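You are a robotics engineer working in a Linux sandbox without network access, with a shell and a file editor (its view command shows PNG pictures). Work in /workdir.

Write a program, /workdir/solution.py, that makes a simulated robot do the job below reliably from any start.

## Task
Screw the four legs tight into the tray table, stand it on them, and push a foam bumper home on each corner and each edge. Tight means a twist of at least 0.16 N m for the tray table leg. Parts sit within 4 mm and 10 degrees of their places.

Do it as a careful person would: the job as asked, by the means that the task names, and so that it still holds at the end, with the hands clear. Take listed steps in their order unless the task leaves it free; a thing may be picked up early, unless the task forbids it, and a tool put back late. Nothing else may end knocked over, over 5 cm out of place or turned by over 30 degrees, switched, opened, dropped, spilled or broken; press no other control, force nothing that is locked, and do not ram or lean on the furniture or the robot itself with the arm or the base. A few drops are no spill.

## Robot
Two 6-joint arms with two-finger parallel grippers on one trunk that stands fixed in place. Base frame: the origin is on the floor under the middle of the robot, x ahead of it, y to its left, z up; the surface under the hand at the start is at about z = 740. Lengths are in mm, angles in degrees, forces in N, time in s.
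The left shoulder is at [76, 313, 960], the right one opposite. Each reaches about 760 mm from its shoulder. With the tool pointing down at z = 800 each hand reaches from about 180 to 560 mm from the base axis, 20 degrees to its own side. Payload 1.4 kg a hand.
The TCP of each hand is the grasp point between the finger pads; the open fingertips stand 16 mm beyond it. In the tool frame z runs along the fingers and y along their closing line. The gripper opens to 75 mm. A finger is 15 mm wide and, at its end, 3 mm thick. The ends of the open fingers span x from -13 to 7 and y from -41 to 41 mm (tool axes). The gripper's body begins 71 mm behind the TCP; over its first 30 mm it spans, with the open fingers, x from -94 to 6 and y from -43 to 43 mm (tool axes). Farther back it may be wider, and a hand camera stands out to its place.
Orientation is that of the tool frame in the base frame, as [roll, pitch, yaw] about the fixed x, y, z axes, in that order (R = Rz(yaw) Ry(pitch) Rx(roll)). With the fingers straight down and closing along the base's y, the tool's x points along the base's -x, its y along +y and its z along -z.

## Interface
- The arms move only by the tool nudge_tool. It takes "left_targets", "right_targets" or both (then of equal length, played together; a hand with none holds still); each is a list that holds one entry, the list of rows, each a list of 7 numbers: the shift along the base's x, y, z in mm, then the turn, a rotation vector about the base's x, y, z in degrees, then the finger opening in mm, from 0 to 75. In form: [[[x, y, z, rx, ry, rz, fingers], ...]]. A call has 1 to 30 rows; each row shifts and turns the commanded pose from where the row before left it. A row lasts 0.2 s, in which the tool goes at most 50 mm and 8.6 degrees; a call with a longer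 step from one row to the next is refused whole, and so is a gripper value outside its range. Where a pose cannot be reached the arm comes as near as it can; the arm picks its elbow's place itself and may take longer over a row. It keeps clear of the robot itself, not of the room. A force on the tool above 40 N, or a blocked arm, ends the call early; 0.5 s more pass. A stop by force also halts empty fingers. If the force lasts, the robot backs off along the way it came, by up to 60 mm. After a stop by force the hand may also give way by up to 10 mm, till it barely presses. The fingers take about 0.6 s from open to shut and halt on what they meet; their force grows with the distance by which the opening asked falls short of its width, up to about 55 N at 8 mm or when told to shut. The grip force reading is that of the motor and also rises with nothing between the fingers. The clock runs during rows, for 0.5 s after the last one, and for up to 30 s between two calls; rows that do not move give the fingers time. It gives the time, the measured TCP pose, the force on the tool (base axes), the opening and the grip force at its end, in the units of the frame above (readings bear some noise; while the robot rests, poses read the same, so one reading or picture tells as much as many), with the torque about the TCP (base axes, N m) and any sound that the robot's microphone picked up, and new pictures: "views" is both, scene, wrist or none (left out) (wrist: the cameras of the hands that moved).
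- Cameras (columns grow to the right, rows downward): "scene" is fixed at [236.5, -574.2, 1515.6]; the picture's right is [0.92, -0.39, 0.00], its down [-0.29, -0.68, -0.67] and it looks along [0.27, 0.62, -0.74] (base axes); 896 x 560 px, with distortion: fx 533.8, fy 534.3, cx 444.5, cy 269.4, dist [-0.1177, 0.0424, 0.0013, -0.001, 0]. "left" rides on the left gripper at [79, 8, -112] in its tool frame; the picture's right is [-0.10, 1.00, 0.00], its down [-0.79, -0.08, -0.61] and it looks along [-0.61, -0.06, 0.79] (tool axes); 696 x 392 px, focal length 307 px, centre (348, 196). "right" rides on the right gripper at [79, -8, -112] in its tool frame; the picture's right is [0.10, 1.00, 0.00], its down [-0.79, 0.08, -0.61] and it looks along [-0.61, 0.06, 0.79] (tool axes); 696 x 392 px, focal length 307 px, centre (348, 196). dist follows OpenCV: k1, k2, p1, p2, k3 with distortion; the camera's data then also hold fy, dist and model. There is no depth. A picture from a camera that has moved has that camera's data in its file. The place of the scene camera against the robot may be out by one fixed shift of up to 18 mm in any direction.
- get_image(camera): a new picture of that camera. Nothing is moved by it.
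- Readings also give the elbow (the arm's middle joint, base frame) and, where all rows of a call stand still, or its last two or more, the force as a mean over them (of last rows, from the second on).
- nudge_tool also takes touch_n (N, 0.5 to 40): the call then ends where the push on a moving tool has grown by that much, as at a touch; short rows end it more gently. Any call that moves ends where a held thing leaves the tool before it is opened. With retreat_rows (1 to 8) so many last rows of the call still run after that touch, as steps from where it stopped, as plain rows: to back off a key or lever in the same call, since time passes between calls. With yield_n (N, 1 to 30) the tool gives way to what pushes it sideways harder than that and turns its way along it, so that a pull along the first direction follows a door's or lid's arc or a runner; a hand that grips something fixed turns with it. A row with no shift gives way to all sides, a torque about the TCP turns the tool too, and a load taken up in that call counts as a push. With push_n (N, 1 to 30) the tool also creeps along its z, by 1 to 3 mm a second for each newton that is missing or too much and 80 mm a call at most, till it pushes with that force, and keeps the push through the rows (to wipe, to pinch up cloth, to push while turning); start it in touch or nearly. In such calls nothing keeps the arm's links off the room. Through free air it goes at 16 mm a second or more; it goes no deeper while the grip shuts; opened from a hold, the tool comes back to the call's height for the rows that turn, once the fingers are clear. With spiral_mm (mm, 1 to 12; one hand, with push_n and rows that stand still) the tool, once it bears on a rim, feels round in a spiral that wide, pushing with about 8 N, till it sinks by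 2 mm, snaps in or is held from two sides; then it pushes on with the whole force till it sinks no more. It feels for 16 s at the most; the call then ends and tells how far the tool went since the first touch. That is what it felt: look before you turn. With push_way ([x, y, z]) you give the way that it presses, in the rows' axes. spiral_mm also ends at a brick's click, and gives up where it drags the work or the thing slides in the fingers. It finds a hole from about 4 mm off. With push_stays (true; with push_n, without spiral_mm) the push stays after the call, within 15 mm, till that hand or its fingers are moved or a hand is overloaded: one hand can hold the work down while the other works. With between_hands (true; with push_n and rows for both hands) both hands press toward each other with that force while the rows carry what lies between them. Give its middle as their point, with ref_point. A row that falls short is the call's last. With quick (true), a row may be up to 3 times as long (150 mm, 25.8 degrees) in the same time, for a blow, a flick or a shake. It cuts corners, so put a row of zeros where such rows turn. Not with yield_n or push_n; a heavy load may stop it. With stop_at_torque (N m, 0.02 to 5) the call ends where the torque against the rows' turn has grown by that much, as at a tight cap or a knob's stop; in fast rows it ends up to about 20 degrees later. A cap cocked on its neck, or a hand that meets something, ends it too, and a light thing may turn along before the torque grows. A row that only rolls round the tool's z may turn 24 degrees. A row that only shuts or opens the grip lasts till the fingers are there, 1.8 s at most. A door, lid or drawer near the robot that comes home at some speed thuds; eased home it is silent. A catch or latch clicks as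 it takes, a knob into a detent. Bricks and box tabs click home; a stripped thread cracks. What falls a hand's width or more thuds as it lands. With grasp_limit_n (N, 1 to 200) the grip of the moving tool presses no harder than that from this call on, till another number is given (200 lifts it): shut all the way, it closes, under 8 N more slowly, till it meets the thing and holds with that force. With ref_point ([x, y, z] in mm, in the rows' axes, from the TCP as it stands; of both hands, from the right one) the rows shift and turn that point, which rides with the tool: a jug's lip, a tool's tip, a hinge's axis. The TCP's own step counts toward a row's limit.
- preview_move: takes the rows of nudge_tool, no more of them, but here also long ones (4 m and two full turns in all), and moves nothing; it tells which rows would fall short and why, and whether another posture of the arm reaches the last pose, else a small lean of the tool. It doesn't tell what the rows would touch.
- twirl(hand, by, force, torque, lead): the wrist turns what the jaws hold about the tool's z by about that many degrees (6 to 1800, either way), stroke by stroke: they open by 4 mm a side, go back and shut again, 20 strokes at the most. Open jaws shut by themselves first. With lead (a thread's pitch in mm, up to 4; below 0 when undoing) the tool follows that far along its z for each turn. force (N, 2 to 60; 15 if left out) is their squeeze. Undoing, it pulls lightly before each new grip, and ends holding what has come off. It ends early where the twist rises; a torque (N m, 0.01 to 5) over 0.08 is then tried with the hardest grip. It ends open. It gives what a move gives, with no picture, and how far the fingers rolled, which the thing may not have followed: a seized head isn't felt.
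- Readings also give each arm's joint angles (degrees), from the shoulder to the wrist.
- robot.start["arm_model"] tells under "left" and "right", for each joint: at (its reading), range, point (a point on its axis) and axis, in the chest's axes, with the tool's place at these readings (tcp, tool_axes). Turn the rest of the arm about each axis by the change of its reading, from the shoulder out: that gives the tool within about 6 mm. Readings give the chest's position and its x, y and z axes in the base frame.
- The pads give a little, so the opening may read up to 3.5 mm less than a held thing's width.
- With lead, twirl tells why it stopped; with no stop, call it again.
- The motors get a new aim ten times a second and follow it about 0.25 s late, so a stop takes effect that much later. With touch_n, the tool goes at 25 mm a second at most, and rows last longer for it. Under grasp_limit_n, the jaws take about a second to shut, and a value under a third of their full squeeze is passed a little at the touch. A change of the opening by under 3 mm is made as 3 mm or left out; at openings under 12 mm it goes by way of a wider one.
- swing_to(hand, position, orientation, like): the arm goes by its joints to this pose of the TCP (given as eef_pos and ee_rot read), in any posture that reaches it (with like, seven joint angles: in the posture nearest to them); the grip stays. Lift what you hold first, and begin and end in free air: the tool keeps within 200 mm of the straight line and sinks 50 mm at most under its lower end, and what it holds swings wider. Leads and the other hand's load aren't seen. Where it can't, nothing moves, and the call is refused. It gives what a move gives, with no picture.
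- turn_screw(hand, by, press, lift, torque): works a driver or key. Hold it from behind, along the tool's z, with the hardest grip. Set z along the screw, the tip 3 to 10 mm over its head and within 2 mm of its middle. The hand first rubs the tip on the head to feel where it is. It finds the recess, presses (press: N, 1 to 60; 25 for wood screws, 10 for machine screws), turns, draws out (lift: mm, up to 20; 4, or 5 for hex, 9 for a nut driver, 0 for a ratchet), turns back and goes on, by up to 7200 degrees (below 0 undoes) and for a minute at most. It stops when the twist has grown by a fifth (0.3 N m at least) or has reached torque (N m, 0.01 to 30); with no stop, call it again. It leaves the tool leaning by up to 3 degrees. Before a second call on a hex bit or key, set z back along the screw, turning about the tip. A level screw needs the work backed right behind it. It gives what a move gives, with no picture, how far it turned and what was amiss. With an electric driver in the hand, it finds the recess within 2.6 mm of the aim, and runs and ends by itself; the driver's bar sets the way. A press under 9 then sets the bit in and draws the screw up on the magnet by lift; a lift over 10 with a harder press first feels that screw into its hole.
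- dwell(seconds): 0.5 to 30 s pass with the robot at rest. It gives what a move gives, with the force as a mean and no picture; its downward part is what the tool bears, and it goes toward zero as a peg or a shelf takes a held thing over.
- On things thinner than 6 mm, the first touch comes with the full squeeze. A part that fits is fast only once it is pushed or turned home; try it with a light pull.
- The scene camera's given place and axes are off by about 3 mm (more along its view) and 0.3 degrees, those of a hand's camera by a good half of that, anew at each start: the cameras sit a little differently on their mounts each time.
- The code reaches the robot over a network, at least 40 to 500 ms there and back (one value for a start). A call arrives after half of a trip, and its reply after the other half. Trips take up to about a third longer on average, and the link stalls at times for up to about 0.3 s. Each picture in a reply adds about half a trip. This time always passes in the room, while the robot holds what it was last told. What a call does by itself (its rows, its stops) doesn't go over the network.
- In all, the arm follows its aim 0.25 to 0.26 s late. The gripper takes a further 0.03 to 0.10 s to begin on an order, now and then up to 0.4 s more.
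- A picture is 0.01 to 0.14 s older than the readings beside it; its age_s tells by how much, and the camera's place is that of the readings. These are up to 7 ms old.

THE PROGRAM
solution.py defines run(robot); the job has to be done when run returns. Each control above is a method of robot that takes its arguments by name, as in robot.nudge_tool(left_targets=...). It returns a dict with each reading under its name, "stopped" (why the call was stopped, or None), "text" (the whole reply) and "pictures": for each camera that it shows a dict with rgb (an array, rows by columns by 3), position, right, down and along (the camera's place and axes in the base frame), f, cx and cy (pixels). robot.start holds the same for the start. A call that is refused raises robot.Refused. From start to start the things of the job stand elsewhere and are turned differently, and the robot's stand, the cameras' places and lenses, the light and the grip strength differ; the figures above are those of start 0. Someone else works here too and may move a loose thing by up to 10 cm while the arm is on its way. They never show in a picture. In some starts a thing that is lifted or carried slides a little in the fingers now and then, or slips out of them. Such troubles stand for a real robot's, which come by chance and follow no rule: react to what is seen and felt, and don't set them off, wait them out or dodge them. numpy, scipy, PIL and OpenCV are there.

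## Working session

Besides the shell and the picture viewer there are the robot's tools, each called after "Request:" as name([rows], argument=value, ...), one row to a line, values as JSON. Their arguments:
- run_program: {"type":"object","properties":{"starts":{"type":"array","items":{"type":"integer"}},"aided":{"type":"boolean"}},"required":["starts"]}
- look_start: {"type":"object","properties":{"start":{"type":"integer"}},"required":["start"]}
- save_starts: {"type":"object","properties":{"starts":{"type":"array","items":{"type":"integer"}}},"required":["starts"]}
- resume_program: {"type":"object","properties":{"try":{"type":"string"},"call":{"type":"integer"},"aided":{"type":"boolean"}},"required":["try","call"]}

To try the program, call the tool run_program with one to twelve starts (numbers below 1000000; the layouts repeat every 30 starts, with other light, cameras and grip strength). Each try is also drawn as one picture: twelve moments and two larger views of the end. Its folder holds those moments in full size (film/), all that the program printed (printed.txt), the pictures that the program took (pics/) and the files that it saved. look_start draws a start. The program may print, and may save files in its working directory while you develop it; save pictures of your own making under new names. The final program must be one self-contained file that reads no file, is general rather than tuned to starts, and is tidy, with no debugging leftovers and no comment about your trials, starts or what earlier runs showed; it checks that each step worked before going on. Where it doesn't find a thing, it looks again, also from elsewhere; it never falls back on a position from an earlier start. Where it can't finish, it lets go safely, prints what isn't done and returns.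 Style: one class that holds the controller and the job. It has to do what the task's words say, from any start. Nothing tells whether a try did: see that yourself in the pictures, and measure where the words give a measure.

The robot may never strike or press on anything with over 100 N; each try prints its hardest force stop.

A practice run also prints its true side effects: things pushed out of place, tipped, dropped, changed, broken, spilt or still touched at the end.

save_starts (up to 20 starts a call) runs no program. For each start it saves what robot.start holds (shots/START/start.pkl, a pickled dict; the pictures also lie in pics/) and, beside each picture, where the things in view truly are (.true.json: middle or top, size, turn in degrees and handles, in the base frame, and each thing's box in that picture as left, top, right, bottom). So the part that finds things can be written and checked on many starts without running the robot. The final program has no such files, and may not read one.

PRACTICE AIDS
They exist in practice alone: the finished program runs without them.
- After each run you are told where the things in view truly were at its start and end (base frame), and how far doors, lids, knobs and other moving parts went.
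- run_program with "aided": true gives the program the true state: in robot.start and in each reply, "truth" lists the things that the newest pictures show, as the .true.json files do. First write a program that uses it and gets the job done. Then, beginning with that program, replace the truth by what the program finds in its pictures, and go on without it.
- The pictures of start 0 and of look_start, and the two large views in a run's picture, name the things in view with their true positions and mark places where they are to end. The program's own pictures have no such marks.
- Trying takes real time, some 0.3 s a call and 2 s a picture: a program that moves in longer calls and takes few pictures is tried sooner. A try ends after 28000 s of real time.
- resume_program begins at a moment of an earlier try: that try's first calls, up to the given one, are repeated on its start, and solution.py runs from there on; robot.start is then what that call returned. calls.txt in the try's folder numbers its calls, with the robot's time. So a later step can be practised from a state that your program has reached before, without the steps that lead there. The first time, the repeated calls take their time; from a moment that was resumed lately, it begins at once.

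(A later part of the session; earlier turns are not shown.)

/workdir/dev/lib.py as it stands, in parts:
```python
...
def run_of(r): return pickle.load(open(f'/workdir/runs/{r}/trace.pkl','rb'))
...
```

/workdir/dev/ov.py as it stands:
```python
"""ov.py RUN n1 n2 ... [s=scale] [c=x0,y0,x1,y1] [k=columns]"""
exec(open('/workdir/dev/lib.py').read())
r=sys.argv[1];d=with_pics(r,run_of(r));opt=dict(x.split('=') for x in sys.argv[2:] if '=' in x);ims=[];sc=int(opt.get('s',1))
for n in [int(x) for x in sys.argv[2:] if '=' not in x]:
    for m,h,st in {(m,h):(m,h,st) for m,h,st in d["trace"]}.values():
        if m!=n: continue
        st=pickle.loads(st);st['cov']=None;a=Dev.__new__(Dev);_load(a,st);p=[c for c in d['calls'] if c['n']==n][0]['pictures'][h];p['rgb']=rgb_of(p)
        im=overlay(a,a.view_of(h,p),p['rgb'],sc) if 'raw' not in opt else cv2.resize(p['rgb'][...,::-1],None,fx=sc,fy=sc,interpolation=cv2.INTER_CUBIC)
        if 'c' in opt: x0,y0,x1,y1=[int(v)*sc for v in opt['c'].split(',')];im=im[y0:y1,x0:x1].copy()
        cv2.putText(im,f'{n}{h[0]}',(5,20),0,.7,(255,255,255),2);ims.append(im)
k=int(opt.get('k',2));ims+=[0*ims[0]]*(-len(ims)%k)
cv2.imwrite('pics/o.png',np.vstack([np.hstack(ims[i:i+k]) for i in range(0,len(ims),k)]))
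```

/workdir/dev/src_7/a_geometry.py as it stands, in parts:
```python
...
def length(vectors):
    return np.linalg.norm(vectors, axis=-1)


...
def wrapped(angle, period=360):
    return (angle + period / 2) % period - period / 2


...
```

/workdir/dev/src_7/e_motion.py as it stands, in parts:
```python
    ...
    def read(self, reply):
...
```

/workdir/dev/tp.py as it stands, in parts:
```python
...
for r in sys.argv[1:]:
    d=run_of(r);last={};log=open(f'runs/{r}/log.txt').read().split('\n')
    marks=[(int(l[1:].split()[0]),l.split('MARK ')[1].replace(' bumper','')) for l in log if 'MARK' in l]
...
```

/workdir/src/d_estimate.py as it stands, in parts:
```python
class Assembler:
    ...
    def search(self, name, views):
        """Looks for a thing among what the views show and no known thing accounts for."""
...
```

```bash
cd /workdir; export OMP_NUM_THREADS=1 OPENBLAS_NUM_THREADS=1; awk '{n=substr($1,2)+0; if (n>=414 && n<=450) print}' runs/064_start37/log.txt | grep -v cand | cut -c1-190 | head -40; cat > /tmp/a.py <<'E'
exec(open('/workdir/dev/lib.py').read())
d=run_of('064_start37')
for c in d['calls']:
    if 418<=c['n']<=421:
        k=c['call'][1];print(c['n'],c['time'],c['call'][0],{a:(len(b[0]) if 'targets' in a else b) for a,b in k.items() if a not in('position','orientation','like')},c['left_eef_pos'],c['right_eef_pos'],c['left_ft_force'],c['right_ft_force'])
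        print('    ',[(t['name'][:2],t['centre'][:2]) for t in c.get('truth') or [] if 'leg' not in t['name']])
E
python3 /tmp/a.py
```

```text
[418 1181]    rim [(1, 392), (1, 448), (1, 381)] [-29.7   0.7   0.2  -0.8   0.3  -0.2] ('true', array([-30.7,   0.9,   0. ]), 1, 91, [375.0, -36.0], 90.0)
[419 1183]   settle right 0.73 calls 0
[420 1190] SOUND heard: snap
[420 1190] pushed [ -0.1   3.    0.  -16.2  16.3  -2.3] right p [ 490.3 -199.1  890.6] q [ 8.6 39.3 70.2 63.   3.7 52.6] lag [-0.3 -1.1 -1.1 -0.8  1.   0.2] F [-0.8, -0.1, -1.0] [0.04, 0.04,
[422 1192]   look right innov 0.1 0.02 bod:592/0.00/0.01 try:64/0.00/0.10 lo1:456/0.01/0.02! lo2:204/0.00/0.03! sh1:376/0.02/0.05! sh2:276/0.04/0.05! co1:445/0.07/0.03
[423 1195] MARK find long bumper 1
[426 1200]   look right innov 0.0 0.0 bod:574/0.00/0.02
[426 1200]   search long bumper 1 True [ 368.8 -290.5  765. ] [-0.  0.  1.] -1.0
[428 1204]   look right innov 0.9 0.2 bod:633/0.00/0.01 try:148/0.00/0.04 co1:57/0.72/0.53
[428 1204] MARK find long bumper 2
[430 1208]   look right innov 0.9 0.32 bod:397/0.00/0.02
[430 1208]   search long bumper 2 True [ 368.4 -229.9  765. ] [-0. -0.  1.] -2.0
[432 1213]   look right innov 1.5 0.54 bod:627/0.00/0.01 try:327/0.00/0.02! lo1:435/0.73/0.46 lo2:942/0.91/0.45 co1:312/0.42/0.12
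[432 1213] MARK find tray
[435 1218]   look left innov 0.0 0.0 bod:696/0.00/0.01 lo1:207/0.00/0.04! lo2:264/0.00/0.03!
[435 1218]   search tray True [336.5   3.2 883.8] [-0. -0. -1.] -93.0
[437 1224]   look left innov 1.2 0.31 bod:146/0.00/0.05
[437 1224] MARK find long bumper 1
[439 1229]   look right innov 0.7 0.19 bod:379/0.00/0.02
[439 1229]   search long bumper 1 True [ 370.5 -281.5  763.7] [ 0.   0.1 -1. ] -1.0
[441 1234]   look right innov 0.4 0.1 bod:614/0.00/0.01
[441 1234] MARK find long bumper 2
[443 1240]   look right innov 1.0 0.22 bod:522/0.00/0.02
[443 1240]   search long bumper 2 True [ 370.9 -230.3  763.6] [0.  0.1 1. ] -1.0
[445 1244]   look right innov 0.5 0.17 bod:356/0.00/0.02
[445 1244] MARK find short bumper 1
[447 1248]   look right innov 0.7 0.19 bod:859/0.00/0.01 lo1:243/0.39/0.31!
[447 1248]   search short bumper 1 True [ 319.5 -289.1  762.2] [ 0. -0.  1.] -1.0
[449 1253]   look right innov 0.9 0.2 bod:401/0.00/0.02
[449 1253] MARK find long bumper 1
418 1180.6 nudge_tool {'right_targets': 1, 'views': 'wrist'} [378.7, -55.4, 905.1] [497.0, -244.2, 924.8] [-1.8, 1.8, 13.6] [2.5, 0.8, -0.6]
     [('tr', [375.0, -36.0]), ('co', [476.0, -219.0]), ('co', [275.0, 116.0]), ('co', [478.0, 114.0]), ('co', [281.0, 294.0]), ('lo', [410.0, -261.0]), ('sh', [330.0, -386.0]), ('lo', [410.0, -323.0]), ('sh', [490.0, -386.0]), ('wo', [410.0, -40.0]), ('tr', [761.0, -32.0])]
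419 1183.2 nudge_tool {'right_targets': 7} [378.7, -55.4, 905.1] [501.9, -245.6, 891.7] [-0.7, 0.8, 15.2] [-0.4, 0.5, 0.7]
     [('tr', [375.0, -36.0]), ('co', [476.0, -219.0]), ('co', [275.0, 116.0]), ('co', [478.0, 114.0]), ('co', [281.0, 294.0]), ('lo', [410.0, -261.0]), ('sh', [330.0, -386.0]), ('lo', [410.0, -323.0]), ('sh', [490.0, -386.0]), ('wo', [410.0, -40.0]), ('tr', [761.0, -32.0])]
420 1189.7 nudge_tool {'right_targets': 29, 'left_targets': 29} [388.3, -52.4, 907.3] [494.9, -209.5, 895.7] [0.8, -0.4, 8.1] [-0.8, -0.1, -1.0]
     [('tr', [339.0, -5.0]), ('co', [432.0, -162.0]), ('co', [246.0, 151.0]), ('co', [448.0, 140.0]), ('co', [258.0, 322.0]), ('lo', [374.0, -235.0]), ('sh', [291.0, -358.0]), ('lo', [373.0, -297.0]), ('sh', [451.0, -362.0]), ('wo', [379.0, -15.0]), ('tr', [761.0, -32.0])]
421 1191.3 nudge_tool {'right_targets': 5} [388.2, -52.2, 907.4] [500.6, -216.6, 920.2] [0.4, -0.9, 8.1] [-3.9, -0.5, -0.7]
     [('tr', [339.0, -5.0]), ('co', [432.0, -162.0]), ('co', [246.0, 151.0]), ('co', [448.0, 140.0]), ('co', [258.0, 322.0]), ('lo', [374.0, -235.0]), ('sh', [291.0, -358.0]), ('lo', [373.0, -297.0]), ('sh', [451.0, -362.0]), ('wo', [379.0, -15.0]), ('tr', [761.0, -32.0])]
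```

```bash
cd /workdir; export OMP_NUM_THREADS=1 OPENBLAS_NUM_THREADS=1; grep -n -E "^(HOLD_DOWN|COUNTER|PUSHES|STEADYING|TABLE_WEIGHT|PATIENCE|PUSH_OPENING|ARM_GAP|FOAM_|.*HOLD_DOWN)" src/a_geometry.py src/c_clearance.py; cat > dev/sl.py <<'E'
"""table and board slides per call, over runs"""
exec(open('/workdir/dev/lib.py').read())
for r in sorted(glob.glob('runs/'+sys.argv[1])):
    r=r[5:]
    try:d=run_of(r)
    except Exception: continue
    last={};log=open(f'runs/{r}/log.txt').read().split('\n');out=[];first={}
    tag={}
    for l in log:
        if '] pushed' in l: tag[int(l[1:].split()[0])]='P'+'%.0f'%length(np.array(l.split('[')[2].split(']')[0].split(),float)[3:5])
        if '] entered' in l: tag[int(l[1:].split()[0])]='E'
    marks=[(int(l[1:].split()[0]),l.split('MARK ')[1].split()[0]) for l in log if 'MARK' in l]
    for c in d['calls']:
        for t in c.get('truth') or []:
            k='T' if 'top' in t['name'] and t['tilt']>175 else 'B' if 'board' in t['name'] else None
            if k:
                v=np.r_[t['centre'][:2],wrapped(t['yaw']-90,180)];first.setdefault(k,v)
                if k in last and (np.abs(v-last[k])/[1,1,.6]).max()>(6 if k=='T' else 3):
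                    out.append(f"{c['n']}{k}:{tag.get(c['n'],tag.get(c['n']+1,([m for n,m in marks if n<c['n']] or [''])[-1][:8]))}"+str((v-last[k]).astype(int).tolist()).replace(' ',''))
                last[k]=v
    if 'T' in last: print(r[:3],r[9:],'T',(last['T']-first['T']).astype(int),'B',(last['B']-first['B']).astype(int),' '.join(out))
E
python3 dev/sl.py '06[2-4]*' | cut -c1-260
```

```text
src/a_geometry.py:212:FOAM_BACK, FOAM_LIP, FOAM_WIDTH, FOAM_HALF, FOAM_OPENING = 11.0, 19.0, 30.0, 16.0, 46.0
src/a_geometry.py:214:TABLE_WEIGHT, TABLE_CENTRE, ON_EDGE, PIVOT_FRICTION = 8.0, np.array([[0, 0, 23.0]]), 104.5, 160.0
src/c_clearance.py:14:ARM_GAP, SPARSE = 38.0, np.r_[0, 7, 12, 15, 17, 24, 29, 32, 34, 36, 40, 42:59]
src/c_clearance.py:76:PUSH_OPENING = {"corner bumper": 28.0, "long bumper": 0.0, "short bumper": 0.0}
src/c_clearance.py:189:PUSHES, STEADYING, HOLD_DOWN, COUNTER = (18.0, 23.0, 27.0, 31.0), 11.0, 26.0, 0.5
src/c_clearance.py:190:PATIENCE = 22
062 4 T [0 0 0] B [0 0 0] 
063 11 T [ 2 -4  0] B [ 1 -1  0] 
063 14 T [8 4 2] B [6 5 0] 544B:push_hom[4,3,0]
063 15 T [-2 -2  0] B [0 0 0] 
063 18 T [-17   5   6] B [-1  0  0] 
063 2 T [-2 -4  1] B [0 0 0] 
063 20 T [-3 -3  1] B [0 0 0] 
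063 21 T [-15  -9  -7] B [-1  0  0] 
063 23 T [ 1 -2 -3] B [ 1 -1  0] 
063 5 T [5 5 3] B [0 1 0] 473T:P18[-7,-3,3]
063 6 T [1 3 2] B [0 0 0] 
063 8 T [24 -2 -6] B [1 0 0] 481T:P23[15,-1,-6]
064 31 T [  9 -17 -12] B [ 0 -1  0] 
064 33 T [-9  0 -9] B [0 1 0] 485T:E[0,-6,-4] 496T:P18[-7,4,-3]
064 34 T [-21  -5  -2] B [1 2 0] 582T:E[-8,-1,-4]
064 37 T [-40  30  -4] B [-30  25  -1] 420T:P23[-36,31,-3] 420B:P23[-31,25,-1]
064 39 T [-1 -2  2] B [0 0 0] 
064 40 T [ 6 -1  0] B [1 0 0] 
064 42 T [-49  43  29] B [0 0 0] 574T:E[-10,10,7] 576T:entry[10,20,-2] 581T:E[-16,3,7] 583T:E[-29,2,11] 585T:entry[-1,3,4] 660T:E[-13,2,3] 670T:push_hom[-8,1,0] 675T:push_hom[10,-1,0]
064 43 T [-20  -8 -10] B [-2  0  0] 
064 49 T [0 0 0] B [1 0 0] 
```

```bash
cd /workdir; sed -n 76,197p src/c_clearance.py; grep -h -o "bod:[0-9]*/0\.[0-3][0-9]/[0-9.]*" runs/06[34]_start{?,1?,2?,3[0-69],4?}/log.txt 2>/dev/null | awk -F'[:/]' '$2>150' | sort -t/ -k2 | head -20 | tr '\n' ' '
```

```text
PUSH_OPENING = {"corner bumper": 28.0, "long bumper": 0.0, "short bumper": 0.0}


def tip_height(poses, opening):
    """The height at which the fingers end."""
    spheres = placed_spheres(poses, hand_spheres(opening)[:2 * len(FINGER_SPHERES)])
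    return (spheres[..., 2] - spheres[..., 3]).min(-1)


def gap_to_kind(kind, poses, opening):
    """The distance of a hand at these poses from a thing of this kind that lies at the origin."""
    spheres = placed_spheres(poses, hand_spheres(opening))
    return np.min([gap_to(part, np.eye(4), spheres) for part in SHAPES[kind].solids], (0, 2))


def bumper_grasps(kind):
    """Grasps across an upright bumper with their costs, and for each the way that brings it onto the rim.

    Tilted, the part of the slot that is farthest from the fingers slides down the rim till its upper
    lip lands on the top, and is then pressed on and lifted, which frees it if it binds.  The held part
    stays out, so that there is room for the inner finger.  An edge bumper's end goes on just short of the corner bumper and then slides
    up to it.  The ways and their forces are in the frame of the bumper's place.
    """
    is_corner, half = kind == "corner bumper", SHAPES[kind].solids[0].half[0]
    spots = [37] if is_corner else (-45, -25, -5) if half > 100 else (-45, -33)
    along, lean, roll = grid(spots, np.arange(-60, 61, 7.5), (0, 180))
    grasps = shift(along, 4, 0) @ pointing_down(0, lean) @ spin(2, roll)
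    grasps = grasps @ shift(0, 0, (tip_height(grasps, FOAM_OPENING) + 10) / np.cos(lean * RAD))
    # Each step: along, out, up, tilt, share of the yaw; then the forces along, inward and down.
    if is_corner:
        mirror, lip, yaw = np.eye(4)[[1, 0, 2, 3]], shift(40, FOAM_LIP, TRAY_HALF[2]), 0 * along
        grasps = mirror @ grasps @ np.diag([1, -1, 1, 1])
        steps = [(-29, 34, 40, 9, 0, 0, 0, 0), (-27, 24, 6, 9, 0, 0, 0, 0), (-29, 17, 7, 9, 0, 0, 1.5, 0),
                 (-29, 16, -1, 9, 0, 0, 2, 3.5), (-29, 11, 0, 3, 0, 0, 4, 3), (-29, 2, 0, 0, 0, 0, 5, 1),
                 (-29, 2, 0, -2, 0, 0, 5, -3), (-29, 2, 0, 0, 0, 0, 4, 0)]
    else:
        mirror, lip = np.diag([-1, 1, 1, 1]), shift(half, FOAM_LIP, TRAY_HALF[2])
        yaw = np.arcsin(26 / (half - along - 14)) / RAD
        steps = [(0, 36, 40, 11, 0, 0, 0, 0), (0, 33, 5, 11, 0, 0, 0, 0), (-3, 25, 8, 11, 1, 0, 0, 0),
                 (-2, 16, 8, 11, 1, 0, 1.8, 0), (-1, 15, -1, 11, 1, 0, 2.2, 3.3), (-1, 11, -1, 3, 1, 0, 3, 2.5),
                 (0, 2, 0, 0, 1, 0, 3.5, 0.5), (0, 2, 0, -4, 1, 0, 4, -3.3), (4, 2, 0, 0, 1, 6, 2.5, -0.5)]
    steps = np.array(steps, float)
    aside, out, up, tilt, askew = steps.T[:5]
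    turns = np.outer(yaw, askew)
    ways = (shift(aside - FOAM_WIDTH * np.sin(turns * RAD), -out, up) @ lip @ spin(2, turns) @ spin(0, -tilt)
            @ inverse(lip))
    forces = steps[:, 5:] * [1, 1, -1]
    entries = [SimpleNamespace(poses=flip @ ways[i] @ flip, forces=forces @ flip[:3, :3], lip=(flip @ lip)[:3, 3],
                               grasp=flip @ grasps[i] @ np.diag([1, np.linalg.det(flip), 1, 1]),
                               cost=(lean[i] / 50) ** 2 + (not is_corner) * (half - along[i]) / 100)
               for flip in (np.eye(4), mirror) for i in np.flatnonzero(gap_to_kind(kind, grasps, 38) > 0)]
    return SimpleNamespace(**{key: np.array([vars(entry)[key] for entry in entries]) for key in vars(entries[0])})


def leaning_grasps(kind):
    """Grasps on an upright bumper, also such as lean away from something beside it, and their costs."""
    angles = np.repeat([0, -16, 16, -28, 28], len(ENTRIES[kind].grasp))
    grasps = np.array([moved(grasp, np.r_[0, 0, 0, angle * np.cross(grasp[:3, 1], Z)])
                       for angle, grasp in zip(angles, np.tile(ENTRIES[kind].grasp, (5, 1, 1)))])
    grasps = grasps @ shift(0, 0, np.minimum(tip_height(grasps, FOAM_OPENING) + 12, 0) / -grasps[:, 2, 2])
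    keep = gap_to_kind(kind, grasps, FOAM_OPENING) > 1
    return grasps[keep], (np.tile(ENTRIES[kind].cost, 5) + np.abs(angles) / 2)[keep]


def bumper_touches(kind):
    """Poses in which the fingers' edges touch an upright bumper's back, how they overhang it, and their costs."""
    opening = PUSH_OPENING[kind]
    turn, lean, side, roll = grid([0] if opening else (-25, 0, 25), np.arange(-37.5, 46, 7.5),
                                  np.arange(-24, 25, 8), (0, 180))
    overhang = np.where(roll, 0, FINGER_TAPER) - lean
    poses = pointing_down(heading(INWARD[kind]) + turn, lean, side) @ spin(2, roll)
    tips = np.interp(overhang, (-35, -15), (-5, -10 if opening else -22)) - opening / 2 * np.abs(poses[:, 2, 1])
    poses = shift(0, 0, tips - tip_height(poses, opening)) @ shift(*-70 * INWARD[kind]) @ poses
    for _ in range(12):
        poses = shift(*np.outer(INWARD[kind], gap_to_kind(kind, poses, opening))) @ poses
    costs = (np.maximum(overhang, -10 - overhang).clip(0) / 20) ** 2 + (side / (16 if opening else 30)) ** 2 + (turn / 35) ** 2
    keep = (overhang < 40) & (length(poses[:, :2, 3]) < 32)
    return poses[keep], overhang[keep], costs[keep]


def push_lines(kind, lying, endwise=False):
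    """How to push a bumper that lies like this from its place: on which face, which ways, and to where.

    An edge bumper that lies askew is pushed where its lips are on the rim.  If its free end has then
    not cleared the corner bumper, it is pushed endwise, and gently.  The best comes first.
    """
    def line(face, sliding, inward=INWARD[kind], goal=np.eye(4), most=np.inf):
        return SimpleNamespace(face=face, sliding=unit(sliding), inward=inward, goal=goal, most=most)

    half, tip, skew = SHAPES[kind].solids[0].half[0], np.sign(lying[1, 0]), abs(lying[1, 0])
    if kind == "corner bumper" or skew < 0.04:
        return [line(np.eye(4), INWARD[kind] - np.minimum(lying[:3, 3], 0) * (INWARD[kind] > 0))]
    meeting = tip * np.clip((-14 - lying[1, 3]) / skew, 0, half - 30)
    lines = [line(shift(share * meeting, 0, 0), Y + 0.5 * tip * X) for share in (1, 0.7, 0.4)]
    if endwise and -42 < lying[1, 3] - half * skew < -22:
        lines.insert(0, line(shift(tip * (FOAM_BACK - half), -4, 0) @ spin(2, -90 * tip), tip * lying[:3, 0],
                             tip * X, shift(4 * tip - lying[0, 3], 0, 0) @ lying, 9))
    return lines


def bumper_stops(kind):
    """Poses, from its place, in which a bumper comes to a stop on the rim."""
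    if kind == "corner bumper":
        angle = np.array([-20, -10, 0, 10, 20])
        out = 49 * np.sin(angle * RAD)
        ramp = out * np.tan(angle * RAD)
        return shift(np.where(angle < 0, out, ramp), np.where(angle < 0, ramp, -out), 0) @ spin(2, angle)
    first, last = -np.transpose([(0, 0), (0, 9), (9, 0), (0, 20), (20, 0), (9, 9), (0, 32), (32, 0)])
    return shift(0, (first + last) / 2, 0) @ spin(2, (last - first) / (2 * SHAPES[kind].solids[0].half[0] * RAD))


ENTRIES = {kind: bumper_grasps(kind) for kind in SEATS}
TOUCHES = {kind: bumper_touches(kind) for kind in SEATS}
PUSHES, STEADYING, HOLD_DOWN, COUNTER = (18.0, 23.0, 27.0, 31.0), 11.0, 26.0, 0.5
PATIENCE = 22
WITHDRAWING = shift(0, 0, np.array([0, -45]))
MIRROR = {"left": np.ones(6), "right": np.array([-1, 1, 1, 1, -1, -1.0])}
PARKED = np.array([35, -15, 100, 80, 0, 0.0])
SURVEY = np.array([[-30, 0, 90, 80, 0, 0], [-25, 27, 62, 80, -40, 100], [30, 15, 90, 80, 20, 60],
                   [15, 15, 90, 80, 40, -60], [-15, 30, 75, 80, -40, -100.0]])


bod:179/0.00/0.03 bod:221/0.00/0.03 bod:209/0.01/0.04 bod:202/0.03/0.04 bod:203/0.03/0.04 bod:376/0.23/0.04 bod:538/0.24/0.18 bod:518/0.25/0.14 bod:336/0.26/0.12 bod:292/0.26/0.15 bod:518/0.30/0.19 bod:322/0.31/0.05 bod:274/0.31/0.17 bod:357/0.32/0.04 bod:235/0.33/0.06 bod:231/0.35/0.11 bod:373/0.35/0.23 bod:372/0.35/0.32 bod:505/0.36/0.26 bod:480/0.36/0.28 
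```

```bash
cd /workdir; awk '{n=substr($1,2)+0; if (n>=560 && n<=600) print}' runs/064_start42/log.txt | grep -v -E "cand|grip|look" | sed -e 's/array//; s/ bumper//; s/  */ /g' | cut -c1-200 | head -40
```

```text
[564 1568] off [ -0.3 -35.7 42.5 -14.2 -0.2 -0.6] ('true', ([ -1.4, -36.3, 41. ]), -1, 80, [392.0, 122.0], -93.0) 21.5
[567 1574] off [ 0.6 -34.5 9. -13.1 -0.3 0.3] ('true', ([ 0.7, -35.2, 8. ]), 0, 83, [392.0, 122.0], -93.0) 28.9
[567 1574] MARK entry
[569 1586] entered left p [533.2 118.9 893. ] q [-17. 46.3 58.4 57.7 25.2 56.5] lag [ 1.9 -1.5 1.4 5.6 -4.4 -0.6] F [4.6, -6.4, -0.6] [0.02, -0.3, -0.02] w 29.2
[570 1587] STOPPED stopped in row 1 (right hand): the arm was blocked (hand on something outside); the commanded pose is now the measured one
[572 1589] off [ 4.5 -34.8 -1.4 -4.6 -0.8 12.4] ('true', ([ 4.4, -32.9, -1. ]), 13, 93, [393.0, 123.0], -93.0) 29.2
[572 1589] miss [ 1.2 -8.6 -2.4]
[574 1597] entered left p [522. 145.3 892.3] q [-14.8 48.5 54. 66.1 23.6 54.3] lag [ 1.6 -1. 1.1 5.4 -5.3 0. ] F [-0.2, -5.4, -0.5] [-0.12, -0.68, 0.19] w 30.3
[575 1598] off [ 4.8 -31.8 -2.3 2.9 -0.4 11.8] ('true', ([ 2.9, -31.4, -2. ]), 12, 94, [383.0, 134.0], -86.0) 30.3
[575 1598] miss [ 2.1 -7.4 0.1]
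[579 1609] off [ -9.7 -27.8 2.2 -9.3 1.6 3.1] ('true', ([-14.6, -26.6, 3. ]), 3, 81, [392.0, 154.0], -88.0) 30.0
[579 1609] MARK entry
[581 1621] entered left p [514.5 167.8 889.3] q [-13.8 45.5 59.8 64.2 19.7 55.1] lag [ 0.8 -2. 1.2 2.5 -4.8 0.4] F [5.6, -3.6, 0.3] [-0.17, 0.02, 0.06] w 29.6
[582 1622] off [ -8.7 -30. -7.1 1.3 -2.8 8.1] ('true', ([ -8.8, -31.2, -6. ]), 8, 95, [376.0, 157.0], -81.0) 29.6
[582 1622] miss [ -9.4 -12.5 -1.1]
[583 1629] entered left p [475.7 208.5 888.9] q [-9.9 39.6 70.2 65. 17.5 48.4] lag [ 1.3 -1.6 0.9 2. -5.1 1.8] F [4.5, -4.8, 1.1] [0.01, 0.09, 0.13] w 29.2
[584 1630] off [ 4.8 -21.7 -8.9 6.6 -5. 11.1] ('true', ([ 3.7, -29.5, -7. ]), 8, 102, [347.0, 159.0], -70.0) 29.2
[584 1630] miss [1.5 0.2 4.1]
[586 1634] SOUND heard: thud
[586 1634] MARK push_home long 2
[586 1634] pushing long 2 1 left 2.2 at [ 41. -19. -6.3] [-0.1 0. -1. ] slant 0.0 q [ -2. 35. 81. 55. 8. -21.] hold [373. 173. 906.]
[592 1647] rim [(0, -520), (0, -297), (0, -640)] [ 4.8 -21.7 0. 0. 0. 4.8] ('true', ([ 3. , -30.3, -121. ]), 4, 123, [346.0, 162.0], -66.0)
[594 1660] REFUSED swing_to it found no way there; nothing moved
[594 1660] FAILED push_home a move was stopped: out of reach
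[594 1660] MARK let_go 
[594 1660] REFUSED swing_to it found no way there; nothing moved
[597 1665] MARK push_home long 2
[597 1665] pushing long 2 1 left 1.6 at [-126.2 -4. -5.2] [-0.3 -0.1 -1. ] slant 0.05 q [-29. 41. 72. 46. 1. 34.] hold [410. 67. 902.]
```

```bash
cd /workdir; export OMP_NUM_THREADS=1 OPENBLAS_NUM_THREADS=1; cat > /tmp/a.py <<'E'
exec(open('/workdir/dev/lib.py').read())
import re
for r in sorted(glob.glob('runs/06[34]*')):
    r=r[5:];d=run_of(r);out=[]
    for c in d['calls']:
        if c.get('stopped') and 'blocked' in c['stopped']:
            k=c['call'][1];h='left' if 'left hand' in c['stopped'] else 'right'
            out.append(f"{c['n']}:{h[0]}{re.search('row ([0-9]+)',c['stopped']).group(1)}/{len(k.get(h+'_targets',[[]])[0])}"+'o'*('outside' in c['stopped'])+'V'*('views' in k))
    print(r,' '.join(out))
E
python3 /tmp/a.py; grep -h "REFUSED\|out of reach" runs/064_start42/log.txt | cut -c1-150 | head -5; awk '{n=substr($1,2)+0; if (n>=500 && n<=580) print}' runs/064_start43/log.txt | grep -v -E "cand|grip|look|settle" | sed -e 's/array//; s/ bumper//; s/  */ /g' | cut -c1-170 | head -40
```

```text
063_start11 448:r18/28
063_start14 493:r14/14o 508:l18/29o
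063_start15 
063_start16 
063_start18 436:l18/28o
063_start2 379:l18/28o
063_start20 270:r14/16
063_start21 525:r17/28o
063_start23 424:l17/28 496:r19/28o
063_start5 
063_start6 
063_start8 574:r20/28o
064_start30 
064_start31 
064_start33 
064_start34 546:r20/29o 558:l18/29o
064_start37 381:l17/28 538:r17/28o 547:r16/28o
064_start39 559:l18/29o 647:l18/28o
064_start40 556:r13/13o
064_start42 570:r1/1oV 652:r13/13o 670:r19/29o
064_start43 384:l17/28o 469:r18/28o 478:r15/28o
064_start46 94:r6/6 110:r6/6 115:r5/5 301:r29/29 342:r29/29 370:r29/29 394:r29/29 434:r30/30
064_start47 
064_start49 590:l20/29o
[594 1660] REFUSED swing_to it found no way there; nothing moved
[594 1660] FAILED push_home a move was stopped: out of reach
[594 1660] MISHAP a move was stopped: out of reach ['find_on_rim', 'look_at', 'travel', 'follow', 'drive']
[594 1660] REFUSED swing_to it found no way there; nothing moved
[617 1729] FAILED find a move was stopped: out of reach
[500 1425] entered right p [505.3 -65.7 890.7] q [ 26. 52.2 47.4 66.5 -17.2 -39.2] lag [-2.4 -1.4 2.2 11.5 4.4 0.7] F [7.0, 10.7, -0.1] [-0.1, -0.42, 0.03] w 29.8
[501 1426] off [ -4.3 -32.1 -0.5 -1.9 0.1 -13. ] ('true', ([ -2.2, -30.5, 0. ]), -13, 92, [363.0, -42.0], -98.0) 29.8
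[501 1426] miss [-0.6 -4.9 -1.5]
[503 1430] MARK push_home long 1
[503 1430] pushing long 1 0 right 2.3 at [-80.2 -20.4 -5.7] [ 0.1 -0.1 -1. ] slant 0.0 q [17. 40. 72. 54. -4. 25.] hold [393. -60. 903.]
[510 1448] rim [(1, 1026), (1, 919), (0, 772)] [ -3.4 -28. 0.8 0.2 0.7 -12.7] ('true', ([ -4.9, -28.4, -1. ]), -13, 92, [363.0, -42.0], -97.0)
[512 1457] pushed [ -2.2 -0.7 0. -17.8 2.6 -1.8] right p [ 482.7 -148.1 879.3] q [17.2 39.8 72. 54.8 -4. 24.9] lag [ 0.1 -1.1 -0.9 -1.2 0.3 -0.2] F [-1.0, -0.5, -0.1] [-0
[514 1460] rim [(1, 881), (1, 816), (1, 909)] [ 0.5 2. 4.7 -1.7 0.3 -0.5] ('true', ([ 1.6, -0.9, 0. ]), 0, 90, [362.0, -42.0], -98.0)
[514 1460] MARK push_home long 1
[514 1460] pushing long 1 0 right 2.6 at [ 0. -21.5 -5.8] [ 0.3 -0.1 -1. ] slant 0.0 q [ 24. 46. 63. 52. -10. 31.] hold [359. -3. 903.]
[519 1472] rim [(1, 1137), (1, 1064), (1, 1039)] [ 3.5 -1.1 0.9 -4.6 0.2 0.5] ('true', ([ 1.6, -0.9, 0. ]), 0, 90, [362.0, -42.0], -98.0)
[522 1482] SOUND heard: snap
[522 1482] pushed [ -3. 0.4 0. -22.7 3.5 -2.3] right p [496.2 -71. 886.9] q [22.8 44.3 64. 52.5 -9.9 31.8] lag [-0.1 -0.7 -0.4 -1.4 0.5 0.3] F [-2.1, -1.2, -1.6] [0.01, 0
[525 1488] fitting 1 [242.7 -34.6] None
[525 1488] plan long 2 right 16.4 slant 22 at [27.7 2.8 9.9] to [341.6 -76.8 905.9] [0. 0. 1.]
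[525 1488] MARK pick_up right long 2 10
[530 1500] MARK set_down right
[534 1517] fitting 1 [243.6 -28.9] long 2 left 2.9 at [-6.8 4. 6.7] [ 0.3 0. -1. ] q [-64. 16. 105. 43. 7. 19.] hold [ 341. -121. 903.]
[534 1517] MARK fit_bumper 
[534 1517] MARK pick_up left long 2 12
[538 1526] FAILED pick_up the long 2 has moved
[538 1526] FAILED fit_bumper the long 2 has moved
[538 1526] MISHAP the long 2 has moved ['next_step', 'next_bumper_step', 'fit_bumper', 'pick_up', 'reach']
[538 1526] MARK let_go 
[541 1530] fitting 1 [243.9 -28.4] long 2 left 2.6 at [-7.8 4. 6.8] [ 0.4 0. -0.9] q [-62. 10. 114. 33. 10. 19.] hold [ 293. -135. 904.]
[541 1530] MARK fit_bumper 
[541 1530] MARK pick_up left long 2 12
[550 1550] off [ -1.5 -35.1 37.5 -10.6 -4.9 1.4] ('true', ([ -2.9, -36.3, 32. ]), 1, 166, [357.0, -43.0], -99.0) 22.3
[553 1557] off [ -3.4 -35.4 10.5 -12.1 3.8 -1. ] ('true', ([ -4.2, -35.5, 2. ]), -1, 166, [357.0, -43.0], -99.0) 31.9
[553 1557] MARK entry
[555 1570] entered left p [205.1 -16.4 888.5] q [-63.6 11. 112.1 36.1 11.1 20.1] lag [ 0.6 0.8 -3. -10.5 0.2 -0.4] F [-5.6, 11.2, 0.3] [-0.05, -0.09, -0.33] w 31.9
[556 1570] off [ 4.4 -42. 0.1 -1.1 -2.1 10.5] ('true', ([ 4.8, -42.2, -8. ]), 11, 174, [357.0, -43.0], -99.0) 31.9
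[556 1570] miss [ 2.2 -19.5 3.6]
[560 1580] off [ -3.7 -36.6 7.1 -10.6 -0.2 1. ] ('true', ([ -2.8, -37.3, -3. ]), 1, 167, [357.0, -43.0], -99.0) 31.9
[560 1580] MARK entry
[562 1592] entered left p [218.4 -13.5 879.9] q [-63. 15.2 108.4 39.2 7.8 17.4] lag [-0.2 -0.1 -3.2 -9.6 2.9 1.6] F [-3.2, 8.0, -4.0] [0.23, 0.01, 0.13] w 31.6
[563 1593] off [ -3.8 -29.3 -7.4 -1.2 3. 16.4] ('true', ([ -2. , -29.1, -18. ]), 16, 177, [357.0, -43.0], -99.0) 31.6
[563 1593] miss [-10.1 3.9 -13.8]
[567 1603] off [ -0.3 -36.1 11. -11.4 0.3 0.6] ('true', ([ 1.1, -36.6, 0. ]), 0, 168, [357.0, -43.0], -99.0) 31.6
[567 1603] MARK entry
```

```bash
cd /workdir; export OMP_NUM_THREADS=1 OPENBLAS_NUM_THREADS=1; awk '{n=substr($1,2)+0; if (n>=541 && n<=563) print}' runs/064_start43/log.txt | grep -E "look|heights|grip" | sed -e 's/array//; s/ bumper//; s/  */ /g' | cut -c1-170; python3 dev/ov.py 064_start43 553 560; cat dev/mkw.py | head -40
```

```text
[543 1534] look left innov 1.0 0.12 bod:87/0.33/0.38 lo2:759/0.54/0.49
[545 1539] grip left 0 -> 22.6 10.3
[550 1550] look left innov 1.2 0.32 lo2:435/0.95/0.83 lo2(([ 1.9, -1.4, 4.7]), -98.0, 166)
[550 1550] look right innov 0.7 0.14 
[552 1556] grip left 0 -> 31.9 42.0
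[553 1557] look left innov 0.2 0.03 bod:143/0.34/0.36 lo2:453/0.95/0.60 lo2(([1.6, 0.2, 7.4]), -100.0, 166)
[553 1557] look right innov 0.2 0.05 
[556 1570] look left innov 1.7 0.37 lo2:415/0.95/0.79 lo2(([0.5, 2.4, 7.6]), -88.0, 174)
[556 1570] look right innov 0.2 0.08 
[559 1579] grip left 0 -> 31.9 42.0
[560 1580] look left innov 0.6 0.21 lo2:419/0.97/0.88 lo2(([2.5, 2.2, 8.8]), -98.0, 167)
[560 1580] look right innov 0.4 0.1 
[563 1593] look left innov 1.1 0.25 lo2:416/0.99/0.91 lo2(([ 0.7, 3.5, 10.4]), -83.0, 177)
[563 1593] look right innov 0.1 0.03 lo2(([ 0.9, 2.8, 10. ]), -83.0, 177)
"""replays runs and saves what watch_bumper had to go on"""
exec(open('/workdir/dev/lib.py').read())
import re
os.makedirs('/workdir/dev/wb',exist_ok=True)
for r in sys.argv[1:]:
    log=open(f'runs/{r}/log.txt').read()
    m=re.findall(r'\[(\d+) \d+\] MARK tip_onto_feet',log)
    if not m: continue
    rep=Replay(r); d=rep.d; n0=int(m[-1]); out=[]
    rep.i=n0; _REC=_Rec(rep,n0); a=state_at(d,n0); a.robot=_REC; a.reply=d['calls'][n0-1]
    def wb(hand,index):
        pre=_pickle.dumps(_state(a)); r_=Assembler.watch_bumper(a,hand,index); name=a.arms[hand].held
        out[-1].append(dict(n=_REC.n,pre=pre,post=_pickle.dumps(_state(a)),hand=hand,index=index,name=name,truth=a.reply.get('truth'),files={h:p['file'] for h,p in d['calls'][_REC.n-1]['pictures'].items()}))
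        return r_
    def fb(plan): out.append([]); return Dev.fit_bumper(a,plan)
    a.__class__=type('W',(Dev,),dict(watch_bumper=lambda s,*x:wb(*x),fit_bumper=lambda s,p:fb(p),survey=lambda s:None))
    try: a.run()
    except BaseException as e: print(r,'ended',repr(e)[:80])
    print(r,[[s['n'] for s in seq] for seq in out],flush=True)
    pickle.dump(out,open(f'/workdir/dev/wb/{r}.pkl','wb'))
```

View /workdir/pics/o.png

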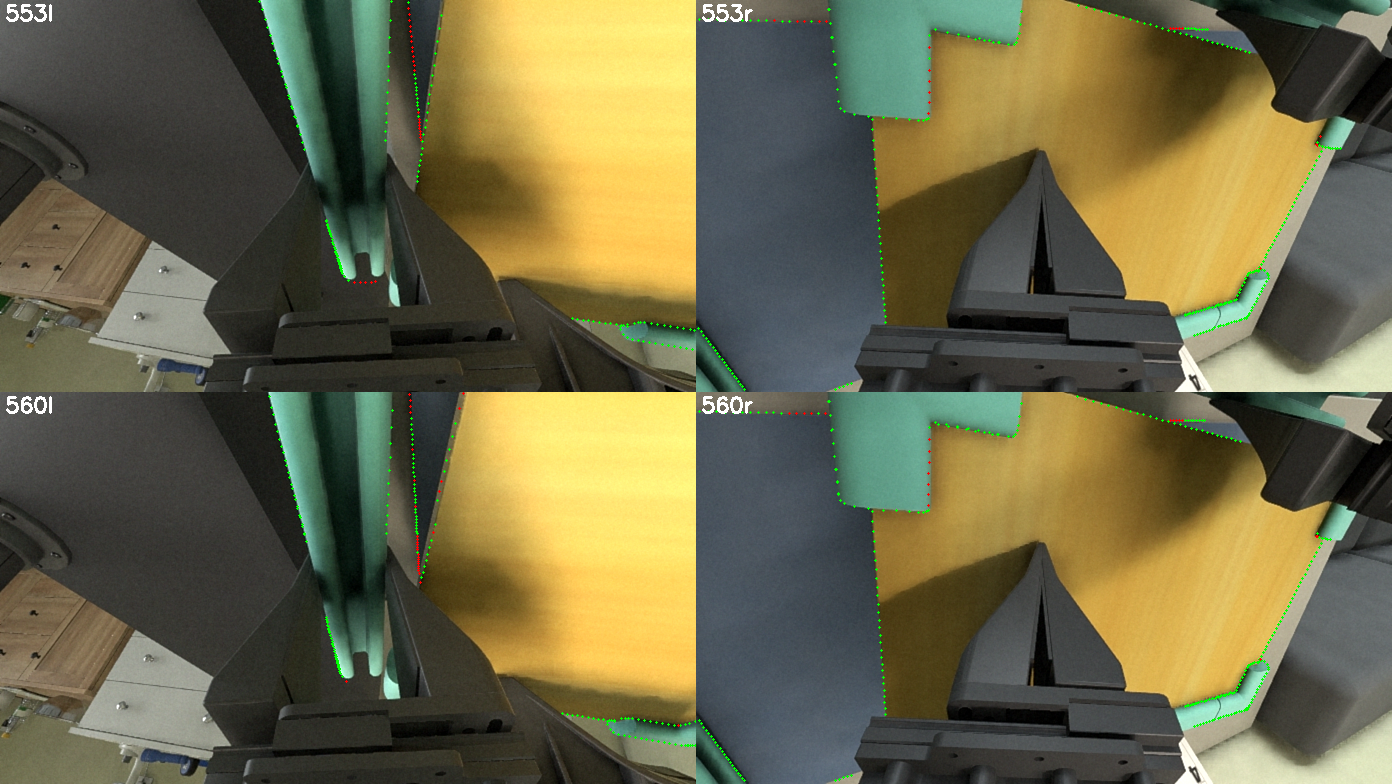

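```bash
cd /workdir; export OMP_NUM_THREADS=1 OPENBLAS_NUM_THREADS=1; cat > /tmp/a.py <<'E'
exec(open('/workdir/dev/lib.py').read())
d=run_of('064_start43')
for c in d['calls']:
    if 526<=c['n']<=543:
        k=c['call'][1];print(c['n'],c['time'],c['call'][0],{a[0]:(len(b[0]) if 'targets' in a else b) for a,b in k.items() if a not in('position','orientation','like')},c['right_eef_pos'],c['right_grip_width'],c['right_ft_force'],[(t['centre'],t['yaw'],t['tilt']) for t in c.get('truth') or [] if 'long' in t['name'] and t['centre'][0]<460])
E
python3 /tmp/a.py | cut -c1-200;  awk '{n=substr($1,2)+0; if (n>=525 && n<=541) print}' runs/064_start43/log.txt | grep -E "look|heights|grip" | sed -e 's/array//; s/ bumper//; s/  */ /g' | cut -c1-170;awk '{n=substr($1,2)+0; if (n>=563) print}' runs/064_start43/log.txt | grep -E "MISHAP|slot|SOUND|miss" | sed -e 's/array//; s/ bumper//; s/  */ /g' | cut -c1-110 | head -14
```

```text
526 1492.4 nudge_tool {'r': 18, 'q': True} [447.1, -279.5, 816.3] 45.9 [-1.3, 0.0, 0.3] [([409.0, -261.0, 762.0], 0.0, 92)]
527 1493.3 nudge_tool {'r': 1, 'v': 'wrist'} [447.1, -279.4, 816.2] 45.9 [-0.3, 0.3, 0.4] [([409.0, -261.0, 762.0], 0.0, 92)]
528 1495.7 nudge_tool {'r': 7} [435.9, -262.7, 770.2] 45.9 [0.0, -0.5, 0.1] [([409.0, -261.0, 762.0], 0.0, 92)]
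529 1498.2 nudge_tool {'r': 1, 'g': 10} [434.7, -262.0, 769.8] 22.3 [-0.5, -0.6, 1.2] [([409.0, -261.0, 763.0], 0.0, 104)]
530 1500.1 nudge_tool {'r': 6} [436.0, -262.1, 805.6] 22.3 [1.6, -0.6, -1.3] [([409.0, -260.0, 796.0], 0.0, 105)]
531 1503.4 nudge_tool {'l': 12, 'q': True} [436.3, -262.0, 805.9] 22.3 [0.2, 0.2, -2.2] [([409.0, -260.0, 796.0], 0.0, 105)]
532 1512.0 nudge_tool {'r': 28} [359.2, -90.7, 948.8] 21.4 [-0.6, -0.3, 0.9] [([349.0, -72.0, 931.0], -60.0, 105)]
533 1514.0 nudge_tool {'r': 7} [360.7, -89.2, 923.9] 21.4 [-0.5, -1.9, 6.1] [([351.0, -71.0, 907.0], -60.0, 105)]
534 1516.8 nudge_tool {'r': 5} [357.8, -107.5, 965.5] 46.5 [-0.1, 1.1, -1.4] [([332.0, -82.0, 905.0], -59.0, 180)]
535 1518.3 swing_to {'h': 'left'} [357.5, -107.6, 966.0] 46.5 [0.4, -0.1, -1.3] [([332.0, -82.0, 905.0], -59.0, 180)]
536 1521.2 nudge_tool {'r': 10, 'q': True} [233.0, -418.9, 1052.3] 46.5 [0.2, 0.5, -1.0] [([332.0, -82.0, 905.0], -59.0, 180)]
537 1525.4 nudge_tool {'l': 17, 'q': True} [233.1, -419.2, 1052.8] 46.5 [-0.5, 1.0, -1.7] [([332.0, -82.0, 905.0], -59.0, 180)]
538 1526.3 nudge_tool {'l': 1, 'v': 'wrist'} [233.0, -419.4, 1052.8] 46.5 [0.3, 0.0, -1.0] [([332.0, -82.0, 905.0], -59.0, 180)]
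539 1527.9 swing_to {'h': 'left'} [233.0, -419.5, 1053.0] 46.5 [-0.1, -0.2, -0.9] [([332.0, -82.0, 905.0], -59.0, 180)]
540 1529.6 nudge_tool {'l': 5} [233.0, -419.6, 1053.2] 46.5 [0.7, 0.0, -1.1] [([332.0, -82.0, 905.0], -59.0, 180)]
541 1530.5 swing_to {'h': 'right'} [233.2, -419.1, 1052.9] 46.5 [-0.5, -0.9, 0.1] [([332.0, -82.0, 905.0], -59.0, 180)]
542 1533.1 nudge_tool {'l': 6, 'q': True} [233.3, -419.1, 1052.9] 46.5 [0.8, 0.6, -0.1] [([332.0, -82.0, 905.0], -59.0, 180)]
543 1534.0 nudge_tool {'l': 1, 'v': 'wrist'} [233.3, -419.1, 1052.9] 46.5 [0.4, 0.3, 0.3] [([332.0, -82.0, 905.0], -59.0, 180)]
[527 1493] look right innov 1.7 0.17 
[529 1498] grip right 0 -> 22.3 6.4
[538 1526] look left innov 0.8 0.22 
[563 1593] miss [-10.1 3.9 -13.8]
[570 1617] miss [ -9.1 4.1 -13.8]
[577 1640] miss [ -5.6 0. -18.2]
[578 1643] MISHAP the long 2 didn't go onto the rim ['next_step', 'next_bumper_step', 'fit_bumper', 'work_onto
[586 1660] MARK check_slot long 2
[592 1679] slot long 2 [-0.9 -0.5 -0. ] [0.9 0.5 0. ]
[609 1736] miss [ 5.4 9.2 -8.3]
[616 1759] miss [-13.6 6.4 -7.9]
[630 1791] MISHAP the long 2 has come off the rim ['next_step', 'next_bumper_step', 'push_home', 'find_on_rim'
[650 1842] MARK check_slot long 2
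[655 1857] slot long 2 [-0.1 -0. 1. ] [-0.1 -0. 1. ]
[670 1902] miss [ 7.3 1.2 -0. ]
[715 2030] SOUND heard: snap
[745 2112] miss [ 4.7 3. -0.3]
```

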